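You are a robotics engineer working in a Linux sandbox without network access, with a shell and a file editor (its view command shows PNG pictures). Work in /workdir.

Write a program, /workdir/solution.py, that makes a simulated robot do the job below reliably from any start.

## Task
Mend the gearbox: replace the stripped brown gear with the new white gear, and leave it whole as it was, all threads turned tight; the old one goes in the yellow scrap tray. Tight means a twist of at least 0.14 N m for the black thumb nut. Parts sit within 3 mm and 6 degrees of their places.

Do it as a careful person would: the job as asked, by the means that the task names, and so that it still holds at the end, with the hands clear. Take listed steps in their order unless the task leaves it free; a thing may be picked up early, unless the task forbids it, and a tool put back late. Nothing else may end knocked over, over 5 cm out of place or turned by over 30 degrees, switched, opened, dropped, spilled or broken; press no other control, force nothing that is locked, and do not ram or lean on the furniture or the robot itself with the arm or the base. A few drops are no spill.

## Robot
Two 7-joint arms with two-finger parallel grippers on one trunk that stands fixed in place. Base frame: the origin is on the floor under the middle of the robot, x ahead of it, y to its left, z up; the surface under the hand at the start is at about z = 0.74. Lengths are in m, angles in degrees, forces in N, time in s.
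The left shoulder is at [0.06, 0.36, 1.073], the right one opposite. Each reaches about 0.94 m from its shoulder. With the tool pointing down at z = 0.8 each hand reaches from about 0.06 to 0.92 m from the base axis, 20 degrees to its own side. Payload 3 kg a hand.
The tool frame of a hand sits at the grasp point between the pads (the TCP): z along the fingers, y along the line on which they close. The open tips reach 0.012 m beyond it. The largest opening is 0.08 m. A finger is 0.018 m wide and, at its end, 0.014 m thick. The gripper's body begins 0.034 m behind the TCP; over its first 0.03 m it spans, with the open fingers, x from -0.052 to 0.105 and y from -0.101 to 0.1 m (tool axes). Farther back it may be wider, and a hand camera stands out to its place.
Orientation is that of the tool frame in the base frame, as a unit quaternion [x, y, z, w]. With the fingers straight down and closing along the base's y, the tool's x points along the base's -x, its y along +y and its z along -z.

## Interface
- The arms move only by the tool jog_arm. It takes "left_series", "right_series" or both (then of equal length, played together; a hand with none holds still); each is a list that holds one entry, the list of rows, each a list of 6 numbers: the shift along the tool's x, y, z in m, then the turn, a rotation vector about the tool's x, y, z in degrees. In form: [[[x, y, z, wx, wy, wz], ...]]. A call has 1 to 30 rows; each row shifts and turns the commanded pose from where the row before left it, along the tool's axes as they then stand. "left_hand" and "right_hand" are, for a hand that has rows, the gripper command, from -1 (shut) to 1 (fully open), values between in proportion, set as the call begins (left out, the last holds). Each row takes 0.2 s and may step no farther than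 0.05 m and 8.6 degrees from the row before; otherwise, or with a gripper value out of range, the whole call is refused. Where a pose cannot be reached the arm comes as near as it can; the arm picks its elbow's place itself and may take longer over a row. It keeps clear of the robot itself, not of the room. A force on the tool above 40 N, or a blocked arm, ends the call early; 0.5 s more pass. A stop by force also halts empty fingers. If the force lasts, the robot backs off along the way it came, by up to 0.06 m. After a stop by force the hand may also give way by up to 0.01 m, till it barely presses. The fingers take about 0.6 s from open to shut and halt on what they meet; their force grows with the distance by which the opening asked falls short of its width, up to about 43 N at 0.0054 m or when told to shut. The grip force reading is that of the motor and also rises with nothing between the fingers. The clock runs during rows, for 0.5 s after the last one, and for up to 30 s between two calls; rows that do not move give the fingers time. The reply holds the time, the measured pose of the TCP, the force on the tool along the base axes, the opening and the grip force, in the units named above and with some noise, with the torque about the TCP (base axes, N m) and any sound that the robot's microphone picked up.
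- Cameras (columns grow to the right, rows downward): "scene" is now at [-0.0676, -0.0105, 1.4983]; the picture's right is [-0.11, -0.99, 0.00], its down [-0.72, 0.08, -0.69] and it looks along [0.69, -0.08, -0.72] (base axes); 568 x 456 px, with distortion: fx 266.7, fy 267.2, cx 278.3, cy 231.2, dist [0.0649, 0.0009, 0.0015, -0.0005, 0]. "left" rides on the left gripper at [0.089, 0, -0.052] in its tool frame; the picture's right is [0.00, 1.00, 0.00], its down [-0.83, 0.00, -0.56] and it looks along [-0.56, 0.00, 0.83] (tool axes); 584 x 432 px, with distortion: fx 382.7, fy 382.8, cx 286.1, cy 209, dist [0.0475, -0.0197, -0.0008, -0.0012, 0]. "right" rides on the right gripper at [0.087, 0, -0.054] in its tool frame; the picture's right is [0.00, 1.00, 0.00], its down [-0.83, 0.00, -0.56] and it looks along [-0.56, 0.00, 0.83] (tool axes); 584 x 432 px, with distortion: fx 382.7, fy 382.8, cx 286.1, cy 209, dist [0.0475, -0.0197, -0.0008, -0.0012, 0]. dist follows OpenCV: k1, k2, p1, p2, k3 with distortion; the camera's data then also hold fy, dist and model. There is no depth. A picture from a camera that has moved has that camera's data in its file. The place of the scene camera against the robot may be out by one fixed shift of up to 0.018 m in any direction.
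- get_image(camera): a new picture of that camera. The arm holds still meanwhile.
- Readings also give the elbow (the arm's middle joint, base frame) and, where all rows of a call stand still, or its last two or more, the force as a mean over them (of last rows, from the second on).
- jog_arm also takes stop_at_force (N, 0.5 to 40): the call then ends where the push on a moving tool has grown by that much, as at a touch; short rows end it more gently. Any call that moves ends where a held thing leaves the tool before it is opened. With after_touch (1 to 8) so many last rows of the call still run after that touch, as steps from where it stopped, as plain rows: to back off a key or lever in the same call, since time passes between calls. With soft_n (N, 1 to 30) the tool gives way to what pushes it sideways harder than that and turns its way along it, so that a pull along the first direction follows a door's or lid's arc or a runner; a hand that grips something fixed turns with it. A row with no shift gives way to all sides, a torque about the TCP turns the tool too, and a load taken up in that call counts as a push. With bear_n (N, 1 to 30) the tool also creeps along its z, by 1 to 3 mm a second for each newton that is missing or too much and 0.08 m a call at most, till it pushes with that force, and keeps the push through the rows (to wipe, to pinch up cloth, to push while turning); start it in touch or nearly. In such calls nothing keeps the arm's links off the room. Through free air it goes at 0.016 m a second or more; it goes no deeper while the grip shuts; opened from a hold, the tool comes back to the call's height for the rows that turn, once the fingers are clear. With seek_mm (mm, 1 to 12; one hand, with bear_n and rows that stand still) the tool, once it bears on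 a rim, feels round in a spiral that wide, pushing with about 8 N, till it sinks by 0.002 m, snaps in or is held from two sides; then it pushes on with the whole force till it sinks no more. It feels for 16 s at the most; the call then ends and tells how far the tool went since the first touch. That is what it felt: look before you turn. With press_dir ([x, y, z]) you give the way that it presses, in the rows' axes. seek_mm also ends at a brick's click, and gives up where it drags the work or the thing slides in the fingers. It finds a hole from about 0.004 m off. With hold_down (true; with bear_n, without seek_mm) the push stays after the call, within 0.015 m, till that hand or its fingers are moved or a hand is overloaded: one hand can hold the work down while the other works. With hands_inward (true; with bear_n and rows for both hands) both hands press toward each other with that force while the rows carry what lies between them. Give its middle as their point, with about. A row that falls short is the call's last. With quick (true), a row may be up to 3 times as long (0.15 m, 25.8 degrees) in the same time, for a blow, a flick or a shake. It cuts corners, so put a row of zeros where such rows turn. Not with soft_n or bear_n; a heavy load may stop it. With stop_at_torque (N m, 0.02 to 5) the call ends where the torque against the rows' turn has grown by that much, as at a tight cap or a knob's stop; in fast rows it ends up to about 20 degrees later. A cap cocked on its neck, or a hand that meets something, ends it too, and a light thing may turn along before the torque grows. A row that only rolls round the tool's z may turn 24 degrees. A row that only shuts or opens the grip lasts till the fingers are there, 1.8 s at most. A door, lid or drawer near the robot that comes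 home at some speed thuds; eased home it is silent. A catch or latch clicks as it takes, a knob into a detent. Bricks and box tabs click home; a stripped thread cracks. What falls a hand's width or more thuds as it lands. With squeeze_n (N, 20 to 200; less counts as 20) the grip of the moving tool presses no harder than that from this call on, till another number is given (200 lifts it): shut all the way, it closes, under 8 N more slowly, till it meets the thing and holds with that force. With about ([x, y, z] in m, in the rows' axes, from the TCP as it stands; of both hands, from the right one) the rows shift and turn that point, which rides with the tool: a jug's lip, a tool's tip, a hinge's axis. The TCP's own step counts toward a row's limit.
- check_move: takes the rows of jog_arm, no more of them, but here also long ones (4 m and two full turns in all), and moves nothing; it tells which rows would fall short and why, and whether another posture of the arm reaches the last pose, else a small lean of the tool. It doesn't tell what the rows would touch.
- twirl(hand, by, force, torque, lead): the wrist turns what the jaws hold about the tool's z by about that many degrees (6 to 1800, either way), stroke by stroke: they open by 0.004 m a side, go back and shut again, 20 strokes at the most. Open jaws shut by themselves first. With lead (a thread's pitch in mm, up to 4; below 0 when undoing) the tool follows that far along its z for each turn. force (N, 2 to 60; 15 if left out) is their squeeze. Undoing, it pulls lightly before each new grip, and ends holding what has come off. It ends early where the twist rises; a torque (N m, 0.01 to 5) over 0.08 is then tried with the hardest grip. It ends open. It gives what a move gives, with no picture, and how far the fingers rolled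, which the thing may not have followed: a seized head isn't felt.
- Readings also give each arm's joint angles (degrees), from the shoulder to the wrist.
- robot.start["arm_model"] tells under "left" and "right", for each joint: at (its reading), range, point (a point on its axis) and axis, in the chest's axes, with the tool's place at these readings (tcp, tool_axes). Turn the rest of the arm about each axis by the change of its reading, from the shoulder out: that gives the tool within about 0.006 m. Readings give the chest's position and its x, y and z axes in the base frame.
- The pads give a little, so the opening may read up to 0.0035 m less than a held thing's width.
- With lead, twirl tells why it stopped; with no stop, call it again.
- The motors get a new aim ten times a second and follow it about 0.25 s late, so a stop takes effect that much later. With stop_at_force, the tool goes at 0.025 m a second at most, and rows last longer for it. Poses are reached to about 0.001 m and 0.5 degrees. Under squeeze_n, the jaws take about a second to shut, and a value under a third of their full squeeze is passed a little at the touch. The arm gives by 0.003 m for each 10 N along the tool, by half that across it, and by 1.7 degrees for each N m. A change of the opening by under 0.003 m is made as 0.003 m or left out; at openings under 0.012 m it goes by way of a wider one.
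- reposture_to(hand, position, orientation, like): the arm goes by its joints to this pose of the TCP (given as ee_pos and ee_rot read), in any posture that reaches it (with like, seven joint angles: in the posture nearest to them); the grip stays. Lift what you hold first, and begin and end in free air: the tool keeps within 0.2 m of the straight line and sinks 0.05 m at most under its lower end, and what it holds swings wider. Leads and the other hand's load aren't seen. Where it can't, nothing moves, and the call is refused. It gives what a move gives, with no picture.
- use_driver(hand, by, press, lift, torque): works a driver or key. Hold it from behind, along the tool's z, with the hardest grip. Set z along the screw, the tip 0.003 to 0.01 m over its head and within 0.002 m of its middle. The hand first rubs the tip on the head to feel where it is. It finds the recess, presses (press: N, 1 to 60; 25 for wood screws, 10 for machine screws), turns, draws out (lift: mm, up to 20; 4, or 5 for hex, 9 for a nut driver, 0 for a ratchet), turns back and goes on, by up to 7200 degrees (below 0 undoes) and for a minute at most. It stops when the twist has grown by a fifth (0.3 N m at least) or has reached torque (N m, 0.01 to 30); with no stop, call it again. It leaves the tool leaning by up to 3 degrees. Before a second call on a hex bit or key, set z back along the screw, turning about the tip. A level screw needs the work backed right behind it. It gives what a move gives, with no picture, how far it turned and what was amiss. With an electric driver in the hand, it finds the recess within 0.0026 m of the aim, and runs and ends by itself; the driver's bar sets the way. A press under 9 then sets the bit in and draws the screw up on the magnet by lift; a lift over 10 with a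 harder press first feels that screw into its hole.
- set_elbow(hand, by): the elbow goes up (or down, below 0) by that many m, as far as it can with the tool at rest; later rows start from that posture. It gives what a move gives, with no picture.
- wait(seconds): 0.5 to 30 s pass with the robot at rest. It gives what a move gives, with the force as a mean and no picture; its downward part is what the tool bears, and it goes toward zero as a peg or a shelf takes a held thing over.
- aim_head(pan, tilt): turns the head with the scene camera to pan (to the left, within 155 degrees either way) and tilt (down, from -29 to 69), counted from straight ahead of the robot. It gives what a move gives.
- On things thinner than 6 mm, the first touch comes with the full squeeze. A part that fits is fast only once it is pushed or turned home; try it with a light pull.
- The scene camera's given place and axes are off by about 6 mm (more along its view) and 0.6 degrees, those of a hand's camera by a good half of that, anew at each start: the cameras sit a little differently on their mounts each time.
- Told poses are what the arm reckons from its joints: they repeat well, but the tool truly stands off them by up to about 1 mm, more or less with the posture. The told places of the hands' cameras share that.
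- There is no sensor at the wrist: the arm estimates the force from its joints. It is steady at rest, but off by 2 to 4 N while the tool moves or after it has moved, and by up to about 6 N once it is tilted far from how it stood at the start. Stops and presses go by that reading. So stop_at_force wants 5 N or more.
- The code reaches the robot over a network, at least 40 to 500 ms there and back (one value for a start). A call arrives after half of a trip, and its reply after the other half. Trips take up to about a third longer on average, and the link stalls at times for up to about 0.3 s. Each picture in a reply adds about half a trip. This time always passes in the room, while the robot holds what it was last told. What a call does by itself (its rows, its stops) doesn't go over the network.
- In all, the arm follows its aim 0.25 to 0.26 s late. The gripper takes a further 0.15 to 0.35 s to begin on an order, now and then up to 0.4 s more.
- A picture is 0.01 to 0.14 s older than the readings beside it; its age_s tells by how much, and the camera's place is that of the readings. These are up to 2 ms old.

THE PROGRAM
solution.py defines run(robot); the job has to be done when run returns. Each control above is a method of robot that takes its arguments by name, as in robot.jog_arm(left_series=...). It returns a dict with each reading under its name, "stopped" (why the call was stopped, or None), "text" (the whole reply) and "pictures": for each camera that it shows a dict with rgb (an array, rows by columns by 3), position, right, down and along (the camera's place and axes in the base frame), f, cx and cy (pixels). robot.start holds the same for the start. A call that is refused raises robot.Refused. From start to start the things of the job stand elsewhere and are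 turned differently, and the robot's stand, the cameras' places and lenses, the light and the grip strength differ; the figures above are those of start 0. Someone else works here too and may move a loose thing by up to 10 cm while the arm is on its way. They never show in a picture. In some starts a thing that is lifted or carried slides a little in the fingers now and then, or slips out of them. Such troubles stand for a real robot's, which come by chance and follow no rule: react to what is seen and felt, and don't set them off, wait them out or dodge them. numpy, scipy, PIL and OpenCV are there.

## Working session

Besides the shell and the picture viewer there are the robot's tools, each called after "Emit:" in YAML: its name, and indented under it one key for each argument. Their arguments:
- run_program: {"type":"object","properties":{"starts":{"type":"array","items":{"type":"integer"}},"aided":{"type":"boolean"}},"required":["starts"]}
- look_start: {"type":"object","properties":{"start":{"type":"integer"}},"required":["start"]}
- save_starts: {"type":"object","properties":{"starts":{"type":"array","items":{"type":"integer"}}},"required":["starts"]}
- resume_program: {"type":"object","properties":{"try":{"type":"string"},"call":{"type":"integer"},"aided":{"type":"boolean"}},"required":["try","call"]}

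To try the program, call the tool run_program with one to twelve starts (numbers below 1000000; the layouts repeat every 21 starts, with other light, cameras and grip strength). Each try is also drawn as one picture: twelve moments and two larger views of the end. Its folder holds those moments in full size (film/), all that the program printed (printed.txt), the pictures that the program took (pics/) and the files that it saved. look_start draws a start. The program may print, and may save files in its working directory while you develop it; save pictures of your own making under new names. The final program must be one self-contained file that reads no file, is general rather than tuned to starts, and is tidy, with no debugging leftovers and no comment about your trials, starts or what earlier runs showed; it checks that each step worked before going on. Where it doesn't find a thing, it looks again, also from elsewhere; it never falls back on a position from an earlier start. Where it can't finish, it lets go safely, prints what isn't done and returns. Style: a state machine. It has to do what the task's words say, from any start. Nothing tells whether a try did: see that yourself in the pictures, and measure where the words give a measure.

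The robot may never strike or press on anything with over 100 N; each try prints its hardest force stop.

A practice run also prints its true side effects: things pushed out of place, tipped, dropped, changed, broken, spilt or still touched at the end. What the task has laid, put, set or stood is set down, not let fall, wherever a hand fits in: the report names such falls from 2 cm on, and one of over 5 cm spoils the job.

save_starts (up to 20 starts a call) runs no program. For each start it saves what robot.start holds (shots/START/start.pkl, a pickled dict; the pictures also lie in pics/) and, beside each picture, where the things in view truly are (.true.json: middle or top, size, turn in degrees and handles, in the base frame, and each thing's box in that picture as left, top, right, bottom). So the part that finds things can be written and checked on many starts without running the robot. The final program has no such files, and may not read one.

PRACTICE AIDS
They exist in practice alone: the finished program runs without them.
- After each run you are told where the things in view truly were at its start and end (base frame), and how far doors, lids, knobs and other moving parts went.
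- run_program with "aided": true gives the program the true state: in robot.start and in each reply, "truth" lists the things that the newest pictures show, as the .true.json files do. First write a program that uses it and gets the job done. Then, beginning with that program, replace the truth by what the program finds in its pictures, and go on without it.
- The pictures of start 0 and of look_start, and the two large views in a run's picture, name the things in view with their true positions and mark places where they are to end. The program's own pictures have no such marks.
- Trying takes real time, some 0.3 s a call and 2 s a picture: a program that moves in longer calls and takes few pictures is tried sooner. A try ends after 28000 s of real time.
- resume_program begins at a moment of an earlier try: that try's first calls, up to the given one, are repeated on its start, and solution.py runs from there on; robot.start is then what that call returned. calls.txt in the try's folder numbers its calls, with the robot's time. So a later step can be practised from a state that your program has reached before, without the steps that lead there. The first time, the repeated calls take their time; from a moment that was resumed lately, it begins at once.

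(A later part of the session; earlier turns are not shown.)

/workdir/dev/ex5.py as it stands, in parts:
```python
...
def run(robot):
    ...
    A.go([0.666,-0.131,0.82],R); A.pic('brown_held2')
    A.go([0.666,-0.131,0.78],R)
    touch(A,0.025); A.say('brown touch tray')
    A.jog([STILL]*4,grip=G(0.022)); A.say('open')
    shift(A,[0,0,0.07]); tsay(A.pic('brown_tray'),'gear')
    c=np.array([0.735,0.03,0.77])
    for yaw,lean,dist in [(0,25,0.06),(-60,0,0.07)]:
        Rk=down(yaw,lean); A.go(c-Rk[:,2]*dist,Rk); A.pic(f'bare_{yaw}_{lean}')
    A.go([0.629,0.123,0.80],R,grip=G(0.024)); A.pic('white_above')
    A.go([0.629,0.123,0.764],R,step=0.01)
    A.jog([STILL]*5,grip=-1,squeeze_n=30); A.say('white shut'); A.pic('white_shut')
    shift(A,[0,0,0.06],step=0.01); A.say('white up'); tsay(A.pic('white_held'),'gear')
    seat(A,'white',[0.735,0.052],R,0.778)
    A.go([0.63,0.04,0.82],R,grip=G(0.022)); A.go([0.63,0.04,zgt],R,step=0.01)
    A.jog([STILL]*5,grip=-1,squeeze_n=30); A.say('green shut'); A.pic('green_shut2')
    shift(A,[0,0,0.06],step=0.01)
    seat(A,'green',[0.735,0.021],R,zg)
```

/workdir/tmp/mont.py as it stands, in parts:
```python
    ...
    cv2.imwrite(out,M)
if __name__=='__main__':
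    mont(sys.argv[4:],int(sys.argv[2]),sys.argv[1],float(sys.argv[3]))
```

View /workdir/tmp/a.png

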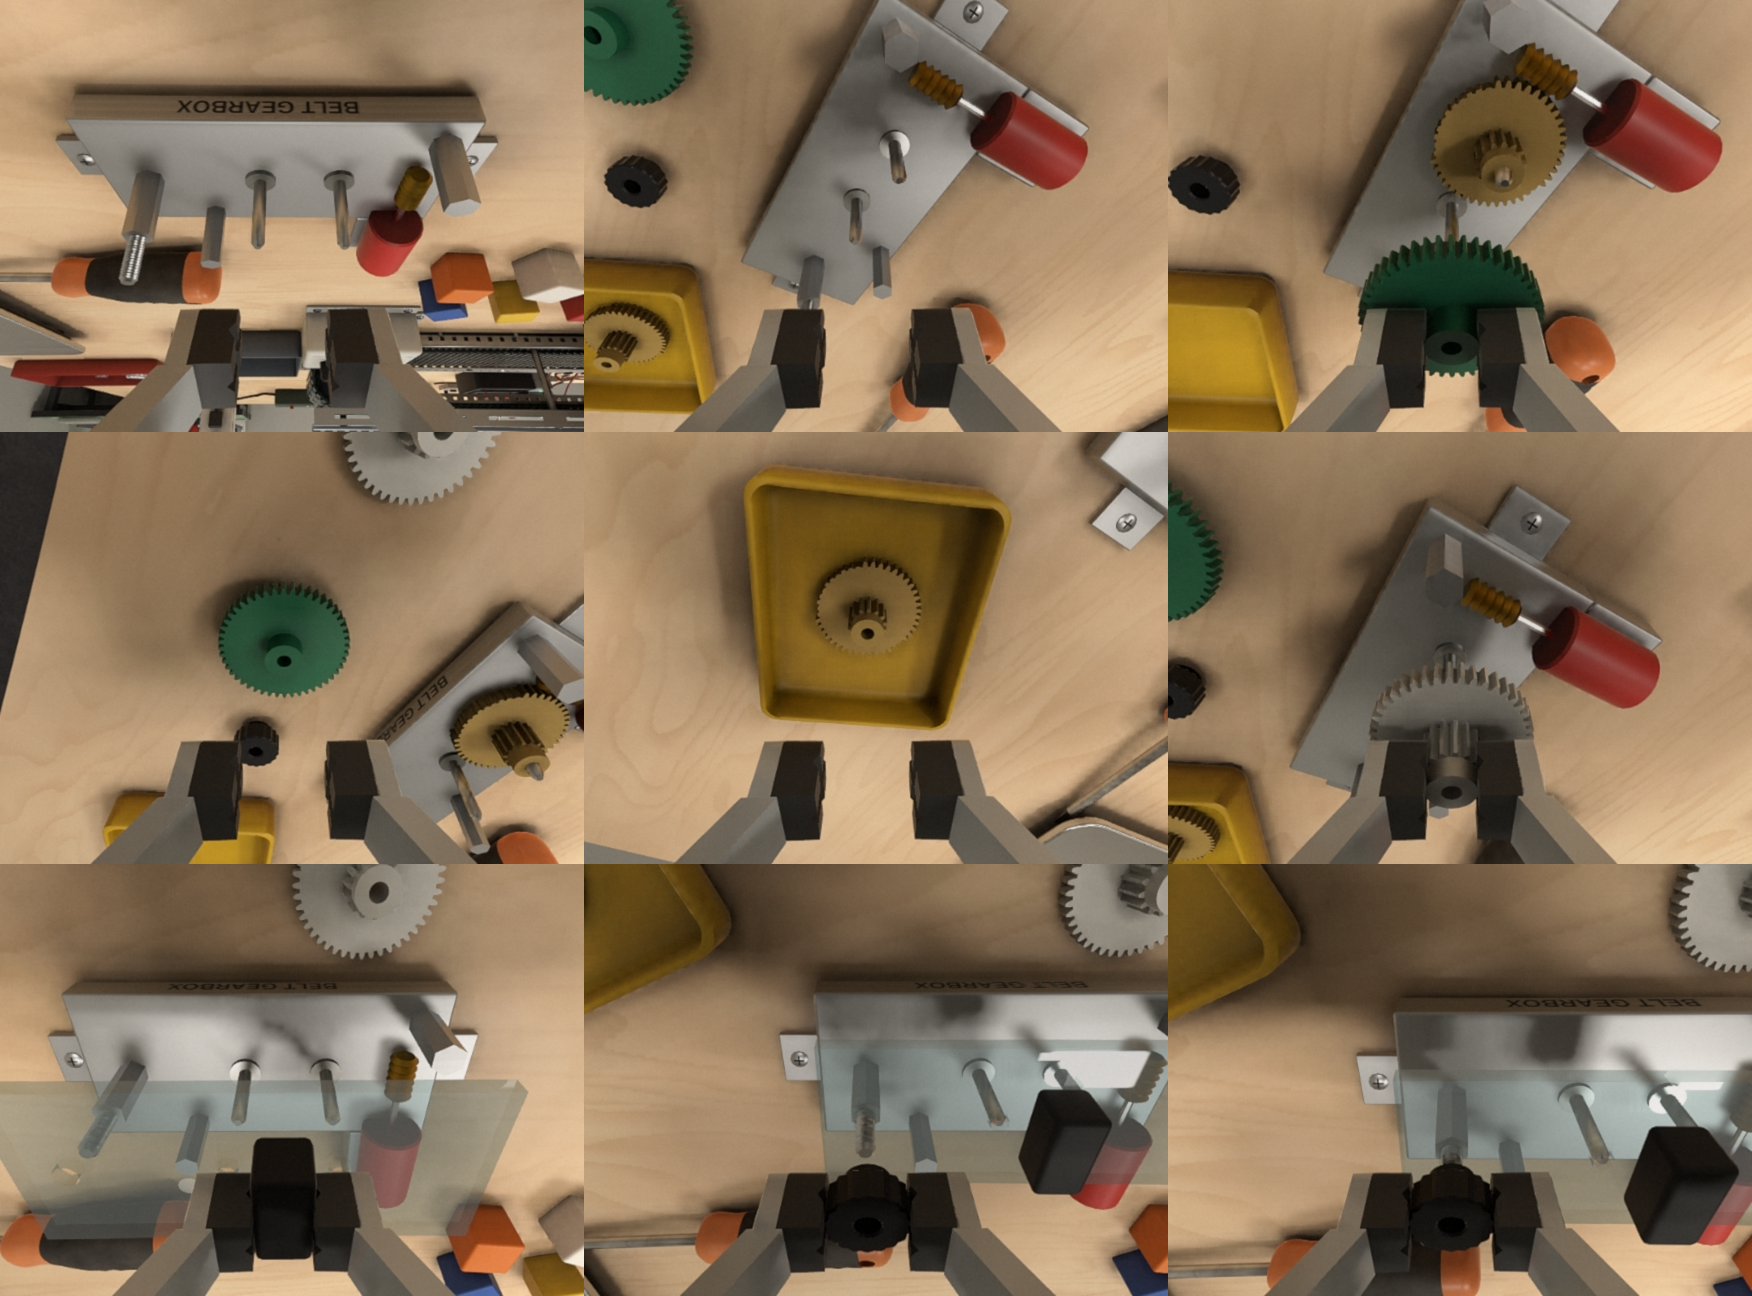

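```bash
cd /workdir/dev && cat > v1.py <<'E'
import numpy as np, cv2, pickle
from scipy.spatial import ConvexHull
from scipy.spatial.transform import Rotation
np.set_printoptions(suppress=True, linewidth=200, precision=3)
MM = 0.001
def frame(p=(0,0,0), R=None):
    T=np.eye(4); T[:3,3]=p
    if R is not None: T[:3,:3]=R
    return T
def nudge(x):
    return frame(x[:3], cv2.Rodrigues(np.array(x[3:6],float))[0])
def inv(T):
    return frame(-T[:3,:3].T@T[:3,3], T[:3,:3].T)
def mv(T,P): return np.asarray(P)@T[:3,:3].T+T[:3,3]
class View:
    def __init__(s,P,tool,w):
        s.rgb=P['rgb']; s.f=np.array([P['f'],P['fy']]); s.c=np.array([P['cx'],P['cy']]); s.dist=np.array(P['dist'],float)
        s.told=frame(P['position'],Rotation.from_matrix(np.array([P['right'],P['down'],P['along']]).T).as_matrix())
        s.tool=tool; s.w=w
        im=cv2.GaussianBlur(s.rgb.astype(np.float32),(0,0),0.7)
        s.gx=cv2.Scharr(im,-1,1,0)/32; s.gy=cv2.Scharr(im,-1,0,1)/32
        s.level=cv2.GaussianBlur(im.mean(2),(0,0),1.5)+15
    def px(s,q):
        z=np.maximum(q[...,2],0.01); x=q[...,0]/z; y=q[...,1]/z
        k1,k2,p1,p2,k3=s.dist; r2=np.minimum(x*x+y*y,2.5); g=1+r2*(k1+r2*(k2+r2*k3))
        return np.stack([x*g+2*p1*x*y+p2*(r2+2*x*x), y*g+p1*(r2+2*y*y)+2*p2*x*y],-1)*s.f+s.c
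    def edges(s,uv,n,reach):
        t=np.arange(-reach-0.5,reach+0.6,0.5)
        m=(uv[:,None]+n[:,None]*t[None,:,None]).astype(np.float32)
        gx=cv2.remap(s.gx,m,None,cv2.INTER_CUBIC); gy=cv2.remap(s.gy,m,None,cv2.INTER_CUBIC)
        lev=cv2.remap(s.level,m,None,cv2.INTER_LINEAR,borderValue=255)
        nx,ny=n[:,0,None,None],n[:,1,None,None]
        g=np.linalg.norm(gx*nx+gy*ny,axis=2); side=np.linalg.norm(gx*ny-gy*nx,axis=2)
        rel=np.maximum(g-0.7*side,0)/lev
        peak=(g[:,1:-1]>=g[:,:-2])&(g[:,1:-1]>g[:,2:])
        score=peak*np.sqrt(rel[:,1:-1])*np.exp(-0.5*(t[1:-1]/(0.7*reach))**2)
        k=score.argmax(1)+1; i=np.arange(len(k))
        a,b,c=g[i,k-1],g[i,k],g[i,k+1]
        off=t[k]+0.25*np.clip((a-c)/np.minimum(a-2*b+c,-1e-6),-1,1)
        w=np.clip((rel[i,k]-0.012)/0.05,0,1)*(score[i,k-1]>0)
        return off,w
def load(f):
    d=pickle.load(open(f,'rb'))
    v=View(d['P'],frame(d['p'],d['R']),d['w']); v.name=f; v.truth=d.get('truth'); return v
def ring(r,z,n=48,c=(0,0),a0=0):
    a=a0+np.arange(n)*2*np.pi/n
    return np.c_[c[0]+r*np.cos(a),c[1]+r*np.sin(a),np.full(n,z)]
def rect(x0,x1,y0,y1,z): return np.array([[x0,y0,z],[x1,y0,z],[x1,y1,z],[x0,y1,z]],float)
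def teeth(N,rt,rr,z,a0,tip=0.22,base=0.62):
    a=((np.arange(N)[:,None]+np.array([-base,-tip,tip,base])/2)*2*np.pi/N+a0).ravel()
    r=np.tile([rr,rt,rt,rr],N)
    return np.c_[r*np.cos(a),r*np.sin(a),np.full(len(a),z)]
def path(V,counts,closed=True):
    V=np.asarray(V,float); W=np.roll(V,-1,0)
    if not closed: V,W=V[:-1],W[:-1]
    P=[];D=[]
    for a,b,n in zip(V,W,np.resize(counts,len(V))):
        if n==0: continue
        t=(np.arange(n)+0.5)/n
        P.append(a+t[:,None]*(b-a)); D.append(np.tile((b-a)/np.linalg.norm(b-a),(n,1)))
    return np.vstack(P),np.vstack(D)
def circle(r,z,n=48,c=(0,0)):
    P=ring(r,z,n,c); D=np.c_[-(P[:,1]-c[1]),P[:,0]-c[0],np.zeros(n)]/r
    return P,D
def rod(a,b,r,eye,n=10):
    a=np.array(a,float);b=np.array(b,float); d=(b-a)/np.linalg.norm(b-a)
    e=eye-a; e=e-d*(e@d); L=np.linalg.norm(e); e/=L; s=np.cross(d,e); c=r/L
    t=(np.arange(n)+0.5)[:,None]/n
    P=np.vstack([a+t*(b-a)+r*(c*e+k*np.sqrt(1-c*c)*s) for k in (-1,1)])
    return P,np.tile(d,(2*n,1))
def hull(V):
    return np.unique(np.round(ConvexHull(V).equations,7),axis=0)
def prism(V,z0): return np.vstack([V,np.c_[V[:,:2],np.full(len(V),z0)]])
def hidden(P,eye,E,slack=0.3):
    a=P@E[:,:3].T+E[:,3]+slack; b=(eye@E[:,:3].T+E[:,3]+slack)[None]
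    with np.errstate(divide='ignore',invalid='ignore'):
        t=a/(a-b)
    lo=np.where((a>0)&(b<=0),t,0).max(1); hi=np.where((a<=0)&(b>0),t,1).min(1)
    return (lo<hi)&~((a>0)&(b>0)).any(1)
def draw(v,uv,k=3,col=(0,0,255),box=None,img=None,w=None):
    if img is None:
        img=cv2.resize(v.rgb[...,::-1],None,fx=k,fy=k,interpolation=cv2.INTER_CUBIC); img=(255*(img/255.)**0.7).astype(np.uint8)
    for i,u in enumerate(uv):
        cv2.circle(img,tuple(np.round(((u+0.5)*k-0.5)*8).astype(int)),8,col if w is None or w[i]>0.2 else (255,0,0),-1,cv2.LINE_AA,3)
    return img
E
cat > meas.py <<'E'
from v1 import *
import sys
def solve(model,g,free,views,reaches,prior={}):
    """model(g,v,eye_fn)-> dict name:(P,D) in world mm, solids"""
    keys=list(free)
    def cam(g,i):
        T=views[i].told@nudge([g['hx']*MM,g['hy']*MM,g['hz']*MM,*np.radians([g['ha'],g['hb'],g['hc']])])
        T=T.copy(); T[:3,3]+=np.array([g.get(f'v{i}{a}',0) for a in 'xyz'])*MM
        return T
    def pts(g,i,vis=None):
        v=views[i]; T=cam(g,i); eye=T[:3,3]/MM
        E,S=model(g,v,eye,vis is None)
        P=np.vstack([e[0] for e in E.values()]); D=np.vstack([e[1] for e in E.values()])
        names=np.concatenate([[n]*len(e[0]) for n,e in E.items()])
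        Ti=inv(T)
        if vis is None:
            uv=v.px(mv(Ti,P*MM)); vis=(uv>4).all(1)&(uv<np.array(v.rgb.shape[1::-1])-5).all(1)
            for s in S: vis&=~hidden(P,eye,hull(s))
            if not getattr(v,'nofing',0):
              for k in (-1,1):
                F=np.array([[x,k*(v.w/2/MM+y),z] for x,y,z in [(x,y,z) for x in(-10,10) for y,z in [(-1,13),(15,13),(-1,-10),(28,-12),(10,-40),(45,-40)]]])
                vis&=~hidden(P,eye,hull(mv(v.tool,F*MM)/MM))
        uv=v.px(mv(Ti,P[vis]*MM)); t=v.px(mv(Ti,(P[vis]+0.01*D[vis])*MM))-uv
        t/=np.linalg.norm(t,axis=1)[:,None]
        return uv,np.c_[-t[:,1],t[:,0]],vis,names[vis]
    g0=dict(g)
    for reach in reaches:
        J=[];r=[];W=[];NM=[];out=[]
        for i,v in enumerate(views):
            uv,n,vis,names=pts(g,i); off,w=v.edges(uv,n,reach)
            Ji=np.zeros((len(uv),len(keys)))
            for j,k in enumerate(keys):
                if k[0]=='v' and k[1].isdigit() and int(k[1:-1])!=i: continue
                g2=dict(g); g2[k]+=0.01
                Ji[:,j]=((pts(g2,i,vis)[0]-uv)*n).sum(1)/0.01
            J.append(Ji);r.append(off);W.append(w);NM.append(names);out.append((uv,w*(abs(off)<1)))
        J=np.vstack(J);r=np.concatenate(r);W=np.concatenate(W);NM=np.concatenate(NM)
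        sig=np.array([free[k] for k in keys]); d0=np.array([g[k]-g0[k] for k in keys]); dx=np.zeros(len(keys))
        for it in range(6):
            w=W/(1+((r-J@dx)/max(0.4,reach/4))**2)
            H=(J*w[:,None]).T@J+np.diag(1/sig**2)
            dx=np.linalg.solve(H,(J*w[:,None]).T@r-d0/sig**2)
        for k,d in zip(keys,dx): g[k]+=d
    sd=np.sqrt(np.diag(np.linalg.inv(H)))
    print(' '.join(f'{k}={g[k]:.2f}({s:.2f})' for k,s in zip(keys,sd)))
    print(' '.join(f'{n}:{np.median(abs(r[(NM==n)&(W>0.2)])) if ((NM==n)&(W>0.2)).any() else -1:.2f}/{(W[NM==n]>0.2).mean():.1f}' for n in dict.fromkeys(NM)))
    return g,out
def shift(e,c): return e[0]+c,e[1]
def gear_spectrum(v,T,c,z,r0,r1):
    a=np.arange(720)*np.pi/360
    prof=0
    for r in np.linspace(r0,r1,4):
        uv=v.px(mv(inv(T),np.c_[c[0]+r*np.cos(a),c[1]+r*np.sin(a),np.full(720,z)]*MM)).astype(np.float32)
        prof=prof+cv2.remap(v.rgb.astype(np.float32),uv[None],None,cv2.INTER_LINEAR)[0]
    F=np.fft.rfft(prof,axis=0); A=np.linalg.norm(F,axis=1); A[:8]=0
    k=np.argsort(-A)[:4]; return k,A[k],np.degrees(-np.angle(F[k].sum(1)))/k
if __name__=='__main__':
    views=[load(f'../runs/007_start0/v_{n}.pkl') for n in 'open_0_0 open_0_25 open_-90_0 open_70_0 green_above green_at brown_above'.split()]
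    views+=[load(f'../runs/008_start0/v_{n}.pkl') for n in 'bare_0_25 bare_-60_0 green_above'.split()]
    g=dict(hx=1.5,hy=0,hz=-4,ha=0,hb=0,hc=0,ox=735,oy=21.3,oz=740,px0=-30,px1=30,py0=-60,py1=74,pz=12,tx=11,ty0=-76,ty1=90,tz=3,
       sy=-43,s1x=25.5,s1y=-21.5,s2x=-21.5,s2y=65,sz=38,s1r=4,s2r=6,by=31,gz=30,gr=23.5,gh=37,ghr=6.75,bh=36.5,bhr=6.3,my=56,mz=16,mr=11,mx0=26,mx1=58,shr=2.5,str=3)
    def model(g,v,eye,solids):
        c=np.array([g['ox'],g['oy'],g['oz']]); e=eye-c; E={}; S=[]
        E['plate']=path(rect(g['px0'],g['px1'],g['py0'],g['py1'],g['pz']),[20,40])
        E['tab0']=path([[-g['tx'],g['py0'],g['tz']],[-g['tx'],g['ty0'],g['tz']],[g['tx'],g['ty0'],g['tz']],[g['tx'],g['py0'],g['tz']]],8,False)
        E['tab1']=path([[-g['tx'],g['py1'],g['tz']],[-g['tx'],g['ty1'],g['tz']],[g['tx'],g['ty1'],g['tz']],[g['tx'],g['py1'],g['tz']]],8,False)
        E['s1']=path(ring(g['s1r'],g['sz'],6,(g['s1x'],g['s1y'])),3)
        E['s2']=path(ring(g['s2r'],g['sz'],6,(g['s2x'],g['s2y'])),3)
        E['motor']=rod([g['mx0']+2,g['my'],g['mz']],[g['mx1']-2,g['my'],g['mz']],g['mr'],e)
        E['stud']=rod([0,g['sy'],39],[0,g['sy'],52],g['str'],e)
        if 'bare' in v.name:
            E['shg']=rod([0,0,16],[0,0,39],g['shr'],e); E['shb']=rod([0,g['by'],16],[0,g['by'],39],g['shr'],e)
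        else:
            E['ghub']=circle(g['ghr'],g['gh'],30); E['bhub']=circle(g['bhr'],g['bh'],30,(0,g['by']))
            if 'gp' in g: E['green']=path(teeth(g['N'],g['gr'],g['grr'],g['gz'],np.radians(g['gp']),g['tip'],g['base']),1)
        if solids:
            S=[prism(rect(g['px0'],g['px1'],g['py0'],g['py1'],g['pz']),0),prism(ring(g['s1r']+1,g['sz'],6,(g['s1x'],g['s1y'])),12),prism(ring(g['s2r']+1,g['sz'],6,(g['s2x'],g['s2y'])),12),prism(ring(6,38,6,(0,g['sy'])),12),prism(ring(2.9,54,12,(0,g['sy'])),12)]
            m=ring(g['mr']-.2,0,16); S.append(np.vstack([np.c_[np.full(16,x),g['my']+m[:,0],g['mz']+m[:,1]] for x in(g['mx0'],g['mx1'])]))
            S+=[prism(ring(2.4,43,12,(0,y)),12) for y in (0,g['by'])]
            if 'bare' not in v.name: S+=[prism(ring(22,g['gz'],24),23),prism(ring(6.5,g['gh'],16),23),prism(ring(21,19,24,(0,g['by'])),14),prism(ring(6.3,g['bh'],16,(0,g['by'])),14)]
        return {k:shift(x,c) for k,x in E.items()},[s+c for s in S]
    g['hx']=0;g['hz']=0
    # start from hand-picked points
    from scipy.optimize import least_squares
    obs=[(0,(70+749/4-.5,80+572/4-.5),(735,21.3,783)),(0,(70+1085/4-.5,80+572/4-.5),(735,52,783)),(1,(45+842/4-.5,80+670/4-.5),(735,21.3,783)),(1,(45+1191/4-.5,80+670/4-.5),(735,52,783)),(2,(1450-1168,242),(735,21.3,783)),(3,(275,631-432),(735,21.3,783)),(4,(864-584,712-432),(735,21.3,783))]
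    def res(h): return np.concatenate([views[i].px(mv(inv(views[i].told@nudge([*(h[:3]*MM),*np.radians(h[3:])])),np.array(X)*MM))-uv for i,uv,X in obs]+[h[3:]/0.3])
    h=least_squares(res,np.zeros(6)); print(h.x,h.fun)
    g.update(zip(['hx','hy','hz','ha','hb','hc'],h.x))
    free=dict(hx=3,hy=3,hz=3,ha=.4,hb=.4,hc=.4,ox=1,oy=1,px0=3,px1=3,py0=3,py1=3,pz=2,tx=2,ty0=2,ty1=2,tz=1,sy=1,s1x=2,s1y=2,s2x=2,s2y=2,sz=0.3,s1r=1,s2r=1,by=1,gh=0.3,ghr=1,bh=1,bhr=1,my=2,mz=2,mr=1,shr=.5,str=.5)
    for i in range(len(views)):
        for a in 'xyz': g[f'v{i}{a}']=0; free[f'v{i}{a}']=0.15
    g,out=solve(model,g,free,views,[8,6,5,4,3,2,2])
    T=views[2].told@nudge([g['hx']*MM,g['hy']*MM,g['hz']*MM,*np.radians([g['ha'],g['hb'],g['hc']])])
    print(gear_spectrum(views[2],T,(g['ox'],g['oy']),770,22,23))
    print(gear_spectrum(views[2],T,(g['ox'],g['oy']+g['by']),759,20,21))
    pickle.dump(g,open('g.pkl','wb'))
    cv2.imwrite('../tmp/a.png',np.vstack([np.hstack([draw(views[i],out[i][0],2,w=out[i][1])[:660,130:1030] for i in ii]) for ii in [(0,1),(2,8)]]))
E
time python3 meas.py
```

```text
[ 1.781  8.11   0.723  0.2   -0.033 -0.171] [ 0.629 -1.364  0.416 -1.022  0.07  -1.041 -0.192 -0.811 -0.275 -0.178 -1.137  2.679  0.434  1.378  0.667 -0.108 -0.571]
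hx=0.03(0.15) hy=6.72(0.18) hz=1.68(0.41) ha=0.06(0.05) hb=0.38(0.05) hc=0.08(0.02) ox=735.00(0.08) oy=20.35(0.10) px0=-31.23(0.10) px1=30.97(0.11) py0=-59.74(0.19) py1=73.82(0.22) pz=11.99(0.19) tx=10.67(0.05) ty0=-76.61(0.25) ty1=90.23(0.28) tz=3.10(0.21) sy=-42.79(0.14) s1x=24.84(0.11) s1y=-20.85(0.10) s2x=-20.88(0.09) s2y=64.61(0.20) sz=38.17(0.18) s1r=4.54(0.05) s2r=5.53(0.04) by=30.81(0.11) gh=37.11(0.18) ghr=6.96(0.04) bh=36.68(0.18) bhr=6.52(0.04) my=58.22(0.18) mz=15.30(0.26) mr=12.03(0.06) shr=2.43(0.05) str=2.90(0.03) v0x=-0.16(0.08) v0y=0.00(0.07) v0z=-0.01(0.10) v1x=-0.14(0.10) v1y=-0.07(0.07) v1z=-0.11(0.08) v2x=0.12(0.10) v2y=0.01(0.10) v2z=-0.06(0.11) v3x=0.06(0.11) v3y=0.11(0.11) v3z=-0.02(0.11) v4x=0.09(0.08) v4y=-0.06(0.07) v4z=0.16(0.09) v5x=-0.01(0.08) v5y=0.07(0.07) v5z=0.00(0.11) v6x=0.09(0.08) v6y=-0.02(0.09) v6z=0.14(0.09) v7x=0.01(0.10) v7y=0.08(0.07) v7z=-0.07(0.08) v8x=-0.00(0.08) v8y=0.02(0.08) v8z=0.00(0.11) v9x=-0.07(0.09) v9y=-0.12(0.08) v9z=-0.12(0.10)
plate:0.44/1.0 tab0:0.28/1.0 tab1:0.09/1.0 s1:0.11/1.0 s2:0.14/0.9 motor:0.53/0.7 stud:0.20/1.0 ghub:0.13/0.7 bhub:0.16/0.9 shg:0.18/1.0 shb:0.16/1.0
(array([ 9, 11, 46, 45]), array([9384.961, 7852.619, 7673.139, 7530.313], dtype=float32), array([ 8.574, -9.106, -0.195,  1.578]))
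(array([43, 44, 42,  8]), array([15244.611, 12658.86 , 11816.23 ,  9172.999], dtype=float32), array([-1.795,  0.118, -3.645, 19.852]))
real	0m4.278s
user	0m4.652s
sys	0m0.319s
```

View /workdir/tmp/a.png

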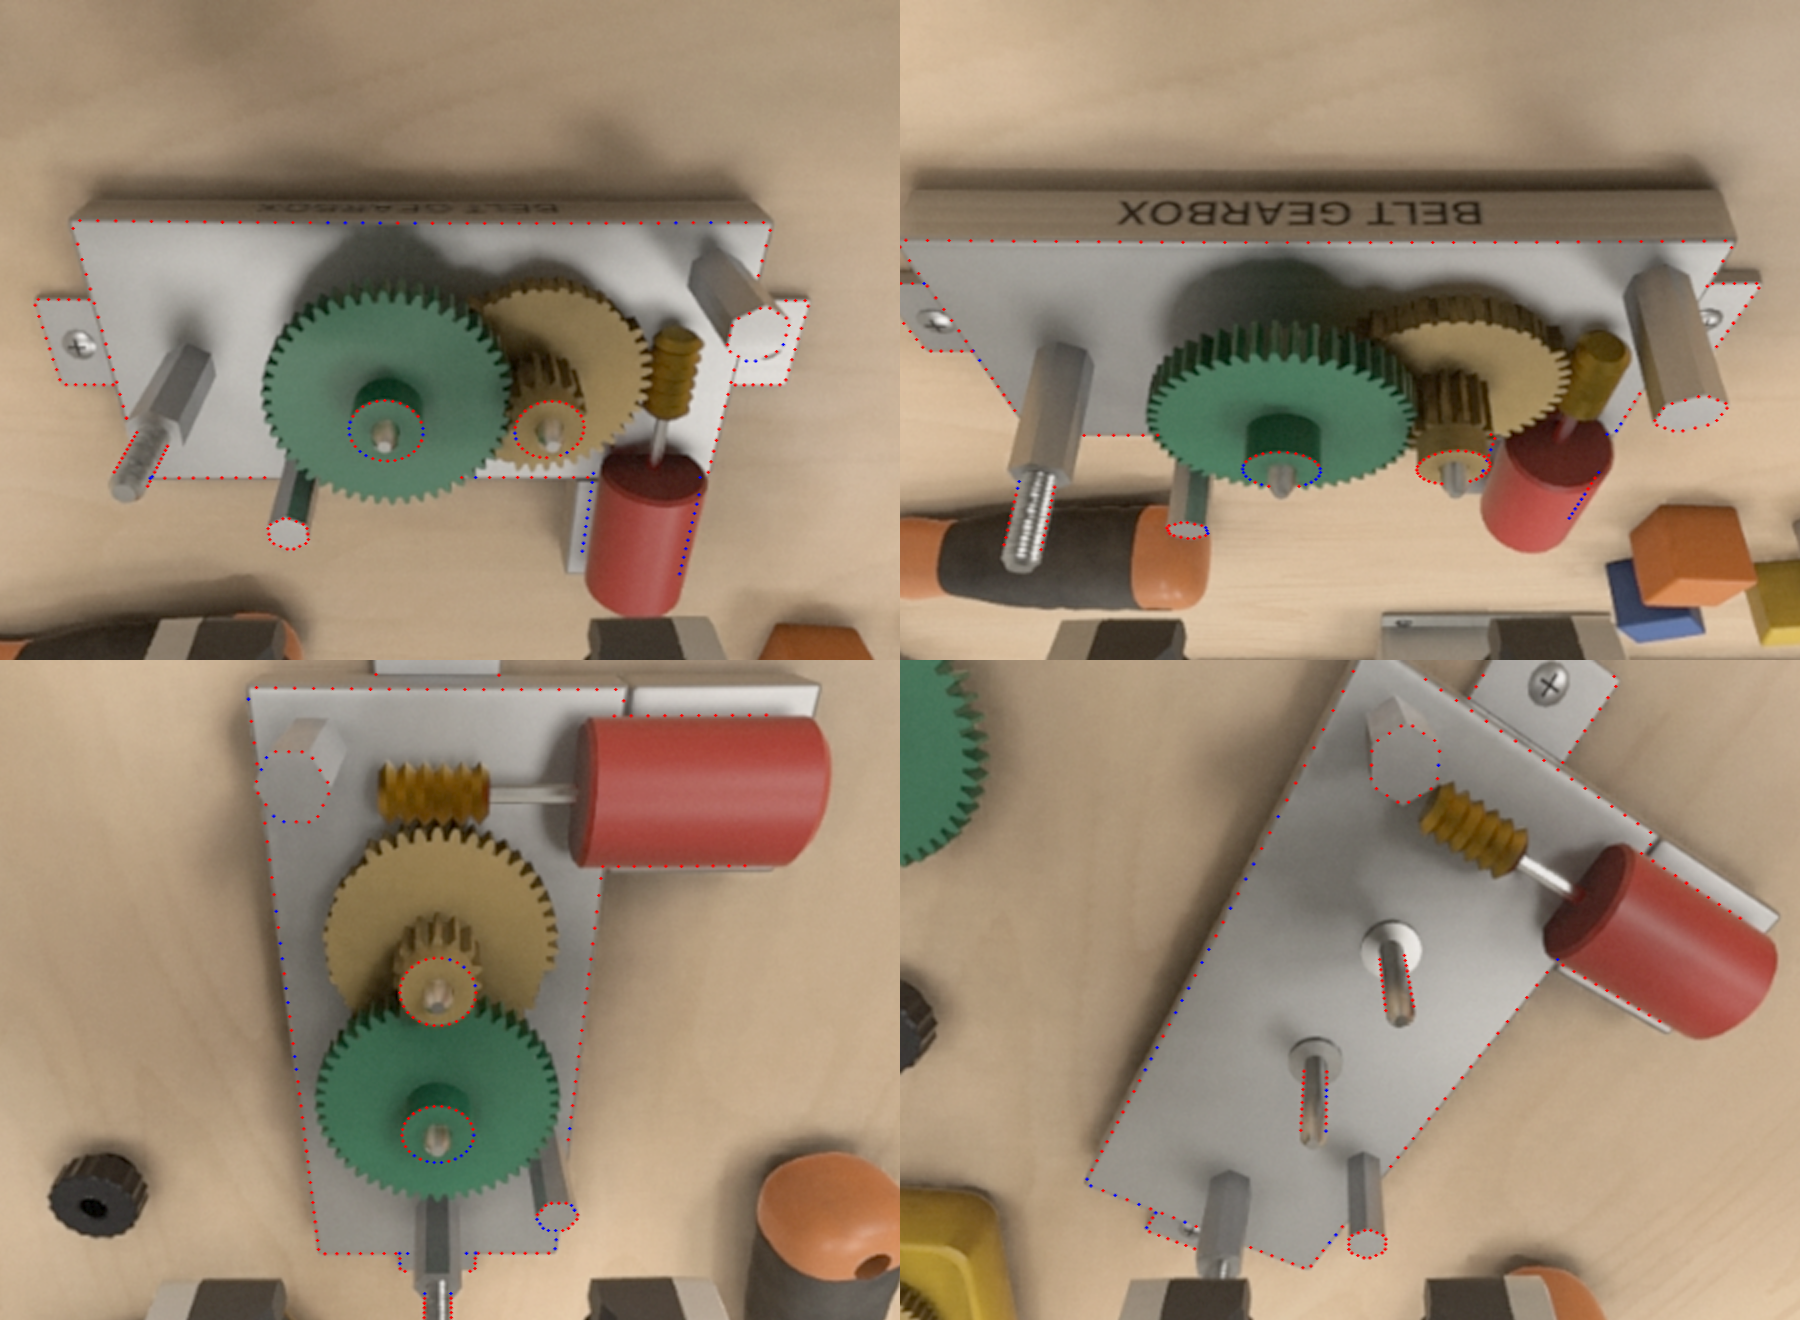

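```bash
cd /workdir/dev && cat > meas2.py <<'E'
from meas import *
G0=pickle.load(open('g.pkl','rb')); H={k:G0[k] for k in 'hx hy hz ha hb hc'.split()}
def camT(v): return v.told@nudge([H['hx']*MM,H['hy']*MM,H['hz']*MM,*np.radians([H['ha'],H['hb'],H['hc']])])
def L(run,names): return [load(f'../runs/{run}_start0/v_{n}.pkl') for n in names.split()]
def vfree(g,free,views):
    for i in range(len(views)):
        for a in 'xyz': g[f'v{i}{a}']=0; free[f'v{i}{a}']=0.15
def tile(v,o,k=4,size=(450,600)):
    c=np.median(o[0],0); im=draw(v,o[0],k,w=o[1]); im=cv2.copyMakeBorder(im,600,600,600,600,0)
    x,y=(c*k).astype(int)+600; return im[y-size[0]//2:y+size[0]//2,x-size[1]//2:x+size[1]//2]
tiles=[]
def gearmodel(g,v,eye,solids):
    c=np.array([g['x'],g['y'],g['z']]); E={}
    E['hub']=circle(g['hr'],g['hh'],30)
    if g['bore']: E['bore']=circle(g['br'],g['hh'],20)
    E['teeth']=path(teeth(g['N'],g['rt'],g['rr'],g['wz'],np.radians(g['ph']),g['tip'],g['base']),1)
    S=[prism(ring(g['hr'],g['hh'],16),g['wz'])] if solids else []
    return {k:shift(x,c) for k,x in E.items()},[s+c for s in S]
def doit(views,g,Ns):
    for v in views[:2]: print(gear_spectrum(v,camT(v),(g['x'],g['y']),g['z']+g['wz'],g['rr']+.3,g['rt']-.3))
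    for N in Ns:
        best=[]
        for ph in np.arange(8)*45/N:
            v=views[0]; g.update(N=N,ph=ph); E,_=gearmodel(g,v,None,False); P,D=E['teeth']; Ti=inv(camT(v))
            uv=v.px(mv(Ti,P*MM)); t=v.px(mv(Ti,(P+.01*D)*MM))-uv; t/=np.linalg.norm(t,axis=1)[:,None]
            off,w=v.edges(uv,np.c_[-t[:,1],t[:,0]],1.5); best.append((w*np.exp(-off**2)).mean())
        g2=dict(g); g2['ph']=np.argmax(best)*45/N
        free=dict(x=1,y=1,hr=1,hh=.3,wz=1,rt=1,rr=1,ph=2,tip=.2,base=.2,br=1); vfree(g2,free,views)
        print(N,np.round(best,2)); g2,out=solve(gearmodel,g2,free,views,[2,2,1.5,1.5])
    tiles.extend([tile(views[i],out[i]) for i in (0,-1)])
if __name__=='__main__':
    doit(L('007','white_above2 white_above white_at')+L('008','white_above'),dict(H,x=629.2,y=122.5,z=740,hr=6.5,hh=22.6,br=2.6,bore=1,rt=21.8,rr=19.6,wz=5,tip=.25,base=.6),[42,43,44])
    doit(L('007','open_-90_0 open_0_0 open_70_0 green_above open_0_25'),dict(H,x=735,y=20.35,z=754,hr=7,hh=23,br=2.6,bore=0,rt=23.6,rr=21.5,wz=16,tip=.25,base=.6),[45,46,47,48])
    vs=L('007','nut_table nut_held')+L('009','nut_over cover_over')
    t2=[cv2.resize((255*(v.rgb[a:a+112,b:b+150,::-1]/255.)**0.5).astype(np.uint8),(600,450),interpolation=cv2.INTER_CUBIC) for v,a,b in [(vs[0],170,210),(vs[1],285,210)]]
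    cv2.imwrite('../tmp/a.png',np.vstack([np.hstack(tiles[:2]+t2[:1]),np.hstack(tiles[2:4]+t2[1:])]))
E
time python3 meas2.py | sed 's/ v0x.*//'
```

```text
(array([42, 43, 41, 45]), array([41727.15 , 39250.363, 22175.076, 11485.872], dtype=float32), array([-0.598,  3.201,  4.213, -2.001]))
(array([42, 43, 41, 40]), array([40305.31 , 36796.977, 22767.46 ,  9536.503], dtype=float32), array([-0.594,  3.158,  4.192,  0.174]))
42 [0.24 0.14 0.07 0.19 0.19 0.08 0.17 0.24]
x=629.29(0.16) y=122.14(0.09) hr=6.43(0.04) hh=22.61(0.16) wz=5.04(0.21) rt=22.30(0.09) rr=20.16(0.10) ph=-1.52(0.13) tip=0.37(0.14) base=0.70(0.15) br=2.56(0.04)
hub:0.19/0.9 bore:0.13/1.0 teeth:0.52/0.6
43 [0.16 0.15 0.19 0.21 0.16 0.13 0.15 0.17]
x=629.14(0.15) y=122.15(0.09) hr=6.43(0.04) hh=22.76(0.16) wz=5.85(0.20) rt=22.67(0.06) rr=20.60(0.07) ph=2.83(0.10) tip=0.34(0.14) base=0.68(0.15) br=2.55(0.05)
hub:0.15/0.8 bore:0.18/1.0 teeth:0.38/0.8
44 [0.17 0.18 0.15 0.14 0.2  0.18 0.15 0.14]
x=629.33(0.15) y=122.17(0.09) hr=6.45(0.04) hh=22.63(0.16) wz=5.09(0.20) rt=22.56(0.09) rr=20.54(0.11) ph=4.62(0.11) tip=0.37(0.14) base=0.71(0.15) br=2.56(0.04)
hub:0.11/0.9 bore:0.10/1.0 teeth:0.58/0.5
(array([ 9, 46, 11,  8]), array([9270.46 , 8639.069, 7765.251, 7092.288], dtype=float32), array([ 8.572, -0.195, -9.354, -4.232]))
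(array([46, 49, 45, 47]), array([14857.497, 13435.249,  9784.539,  8117.039], dtype=float32), array([-3.792, -3.387, -3.699,  3.731]))
45 [0.15 0.14 0.15 0.17 0.17 0.21 0.22 0.16]
x=734.93(0.11) y=20.45(0.08) hr=6.96(0.06) hh=23.16(0.14) wz=16.17(0.14) rt=23.64(0.08) rr=22.24(0.10) ph=6.66(0.13) tip=0.31(0.14) base=0.66(0.15) br=2.60(1.00)
hub:0.20/0.7 teeth:0.74/0.5
46 [0.15 0.14 0.21 0.23 0.21 0.18 0.15 0.15]
x=734.93(0.11) y=20.27(0.09) hr=7.00(0.06) hh=23.16(0.14) wz=15.92(0.14) rt=23.24(0.08) rr=22.59(0.08) ph=3.43(0.16) tip=0.42(0.14) base=0.75(0.15) br=2.60(1.00)
hub:0.32/0.7 teeth:0.77/0.5
47 [0.17 0.27 0.28 0.22 0.13 0.12 0.12 0.09]
x=735.28(0.10) y=19.99(0.08) hr=7.14(0.07) hh=23.02(0.14) wz=15.37(0.13) rt=24.24(0.06) rr=22.44(0.06) ph=1.01(0.10) tip=0.31(0.14) base=0.66(0.15) br=2.60(1.00)
hub:0.48/0.7 teeth:0.53/0.7
48 [0.23 0.21 0.18 0.13 0.11 0.15 0.19 0.2 ]
x=734.96(0.10) y=20.38(0.07) hr=6.96(0.06) hh=23.16(0.13) wz=15.20(0.12) rt=24.77(0.04) rr=22.76(0.04) ph=0.01(0.06) tip=0.36(0.14) base=0.70(0.15) br=2.60(1.00)
hub:0.12/0.7 teeth:0.19/0.9
real	0m6.176s
user	0m5.900s
sys	0m0.464s
```

View /workdir/tmp/a.png

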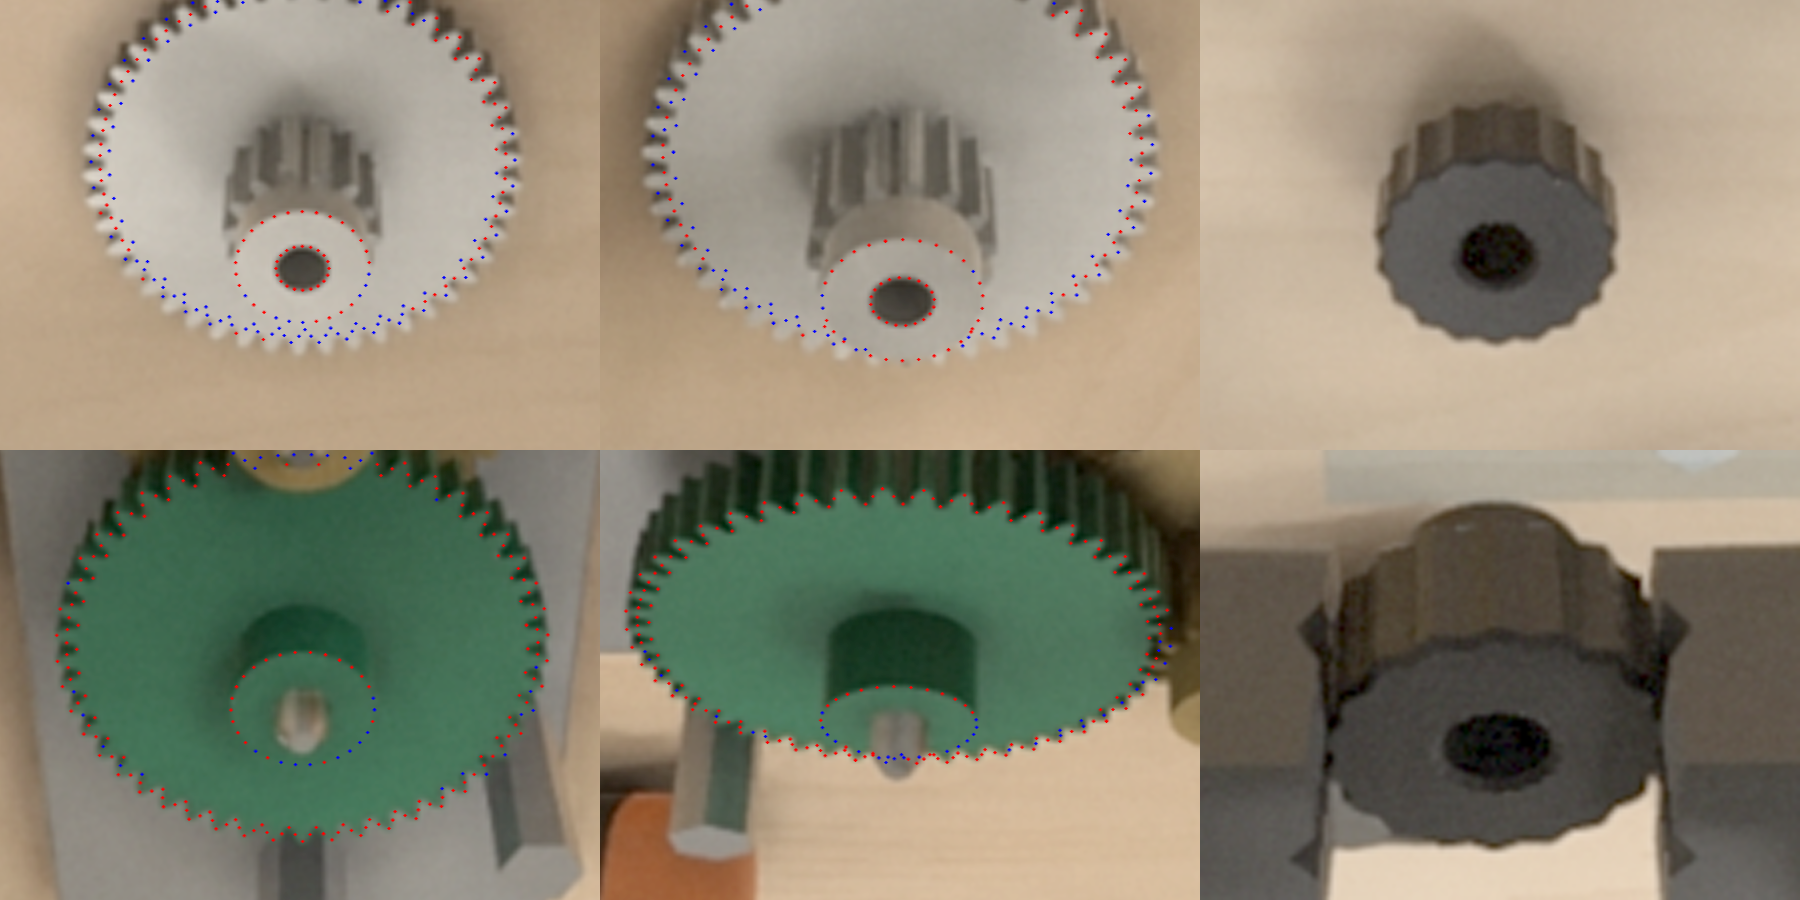

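```bash
cd /workdir/dev && sed -i "s/sy=1,s1x=2/s1x=2/; s/s2r=1,by=1,/s2r=1,oz=1,/; s/my=56,mz=16,mr=11,/my=58.3,mz=15.5,mr=12,/; s/mx0=26,mx1=58/mx0=27,mx1=60/; s/px0=-30,px1=30/px0=-31,px1=31/; s/s1r=4,s2r=6/s1r=4.5,s2r=5.6/; s/s1x=25.5,s1y=-21.5,s2x=-21.5/s1x=25,s1y=-21,s2x=-21/; s/gz=30,gr=23.5,gh=37,ghr=6.75/gz=29.2,gr=24.8,grr=22.7,gp=0,N=48,tip=.36,base=.7,gh=37,ghr=7/; s/gh=0.3,ghr=1/gz=1,gr=1,grr=1,gp=1,gh=0.3,ghr=1/; s/ring(22,g\['gz'\],24)/ring(22.5,g['gz'],24)/" meas.py && python3 meas.py | sed 's/ v0x.*//' | sed -n 2,3p && cat > meas3.py <<'E'
from meas2 import *
doit(L('007','white_above2 white_above white_at')+L('008','white_above'),dict(H,x=629.2,y=122.15,z=740,hr=6.5,hh=22.6,br=2.6,bore=1,rt=22.8,rr=20.7,wz=6.5,tip=.36,base=.7),[43,44])
tiles.clear()
def nutmodel(g,v,eye,solids):
    c=np.array([g['x'],g['y'],g['z']]); E={}
    E['hole']=circle(g['br'],g['h'],20)
    E['rim']=circle(g['r'],g['h'],48)
    E['side']=rod([0,0,5],[0,0,13],g['r2'],eye-c,6)
    E['low']=circle(g['r2'],g['h0'],48)
    E['collar']=circle(g['cr'],0,30)
    S=[prism(ring(g['r']-.3,g['h'],24),g['h0']),prism(ring(g['cr'],g['h0'],24),0)] if solids else []
    return {k:shift(x,c) for k,x in E.items()},[s+c for s in S]
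views=L('005','nut_above nut_at')+[load('../runs/007_start0/v_cover_above.pkl')][:0]+L('005','nut_shut')
g=dict(H,x=735,y=G0['oy']-43,z=783,br=3.3,h=14,r=10.3,r2=10.3,h0=4,cr=6)
free=dict(x=1,y=1,br=1,h=1,r=1,r2=1,h0=2,cr=2); vfree(g,free,views)
g,out=solve(nutmodel,g,free,views,[4,3,2,2]); tiles+=[tile(views[0],out[0]),tile(views[1],out[1])]
def covermodel(g,v,eye,solids):
    c=np.array([g['x'],g['y'],g['z']]); E={}
    E['top']=path(rect(-g['cx'],g['cx'],g['y0'],g['y1'],g['t']),[20,40])
    E['bot']=path(rect(-g['cx'],g['cx'],g['y0'],g['y1'],0),[20,40])
    E['htop']=path(rect(-g['a'],g['a'],g['b0'],g['b1'],g['h']),[10,12])
    E['hbot']=path(rect(-g['a'],g['a'],g['b0'],g['b1'],g['t']),[10,12])
    for i,q in enumerate(rect(-g['a'],g['a'],g['b0'],g['b1'],0)):
        E[f'hv{i}']=path([q+[0,0,g['t']+2],q+[0,0,g['h']-2]],6,False)
    S=[prism(rect(-g['a'],g['a'],g['b0'],g['b1'],g['h']),g['t']),prism(rect(-g['cx'],g['cx'],g['y0'],g['y1'],g['t']),0)] if solids else []
    return {k:shift(x,c) for k,x in E.items()},[s+c for s in S]
views=L('007','cover_above cover_above2 cover_at')+L('009','cover_on end nut_over')
g=dict(H,x=735,y=G0['oy'],z=778,cx=28,y0=-57.5,y1=71.5,t=5,a=14,b0=8,b1=22.5,h=21)
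free=dict(cx=1,y0=1,y1=1,t=1,a=3,b0=2,b1=2,h=.5); vfree(g,free,views)
g,out=solve(covermodel,g,free,views,[6,4,3,2,2]); 
im=np.hstack([draw(views[i],out[i][0],2,w=out[i][1])[200:760,:900] for i in (1,3)])
v=L('007','white_above')[0]
f=cv2.resize((255*(v.rgb[295:432,140:420,::-1]/255.)**0.5).astype(np.uint8),None,fx=3,fy=3,interpolation=cv2.INTER_CUBIC)
top=np.zeros((450,1800,3),np.uint8); top[:,:1200]=np.hstack(tiles); top[:411,1200:]=f[:,:600]
cv2.imwrite('../tmp/a.png',np.vstack([top,im]))
E
python3 meas3.py | sed 's/ v0x.*//'
```

```text
hx=0.03(0.13) hy=6.79(0.22) hz=0.74(0.26) ha=-0.01(0.04) hb=0.38(0.04) hc=0.08(0.02) ox=735.01(0.08) oy=20.29(0.08) px0=-31.44(0.05) px1=31.11(0.07) py0=-59.97(0.08) py1=74.15(0.07) pz=11.77(0.20) tx=10.72(0.05) ty0=-76.97(0.12) ty1=90.65(0.12) tz=2.84(0.21) s1x=24.97(0.09) s1y=-20.96(0.07) s2x=-20.99(0.06) s2y=64.93(0.07) sz=38.04(0.20) s1r=4.57(0.05) s2r=5.55(0.03) oz=740.57(0.35) gz=28.98(0.20) gr=24.93(0.03) grr=22.88(0.03) gp=0.02(0.05) gh=36.99(0.20) ghr=7.00(0.04) bh=36.54(0.20) bhr=6.55(0.03) my=59.02(0.07) mz=17.96(0.23) mr=11.84(0.04) shr=2.44(0.05) str=2.92(0.03)
plate:0.47/1.0 tab0:0.23/1.0 tab1:0.10/1.0 s1:0.11/1.0 s2:0.15/0.9 motor:0.12/1.0 stud:0.19/1.0 ghub:0.12/0.7 bhub:0.14/0.9 green:0.18/0.9 shg:0.18/1.0 shb:0.14/1.0
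(array([44, 43, 45, 42]), array([77111.96 , 55805.156, 11164.743,  9637.486], dtype=float32), array([-1.422,  2.661, -2.315, -1.65 ]))
(array([44, 43, 46, 87]), array([74892.85 , 49424.156,  7243.85 ,  5744.444], dtype=float32), array([-1.447,  2.668,  2.824, -1.511]))
43 [0.31 0.32 0.48 0.51 0.4  0.3  0.36 0.38]
x=629.25(0.15) y=122.13(0.09) hr=6.48(0.04) hh=23.17(0.16) wz=6.18(0.20) rt=22.80(0.06) rr=20.74(0.07) ph=2.81(0.10) tip=0.34(0.14) base=0.68(0.15) br=2.57(0.05)
hub:0.13/0.8 bore:0.17/1.0 teeth:0.39/0.8
44 [0.38 0.2  0.3  0.33 0.22 0.34 0.62 0.67]
x=629.43(0.15) y=122.11(0.08) hr=6.49(0.04) hh=23.03(0.16) wz=6.54(0.19) rt=22.98(0.05) rr=20.90(0.05) ph=6.70(0.07) tip=0.37(0.13) base=0.71(0.15) br=2.57(0.04)
hub:0.10/0.9 bore:0.07/1.0 teeth:0.10/1.0
x=735.38(0.25) y=-22.69(0.09) br=3.20(0.06) h=13.72(0.18) r=10.64(0.05) r2=10.93(0.06) h0=5.48(0.25) cr=6.33(0.18)
hole:0.32/0.9 rim:0.57/0.9 side:0.07/1.0 low:1.66/0.8 collar:0.10/1.0
cx=27.99(0.04) y0=-57.17(0.08) y1=72.04(0.09) t=5.34(0.07) a=13.92(0.04) b0=8.16(0.07) b1=22.60(0.07) h=21.02(0.07)
top:0.20/0.8 bot:0.29/0.9 htop:0.33/0.9 hbot:0.27/0.9 hv0:0.23/0.9 hv1:1.01/1.0 hv3:0.33/1.0 hv2:0.20/1.0
```

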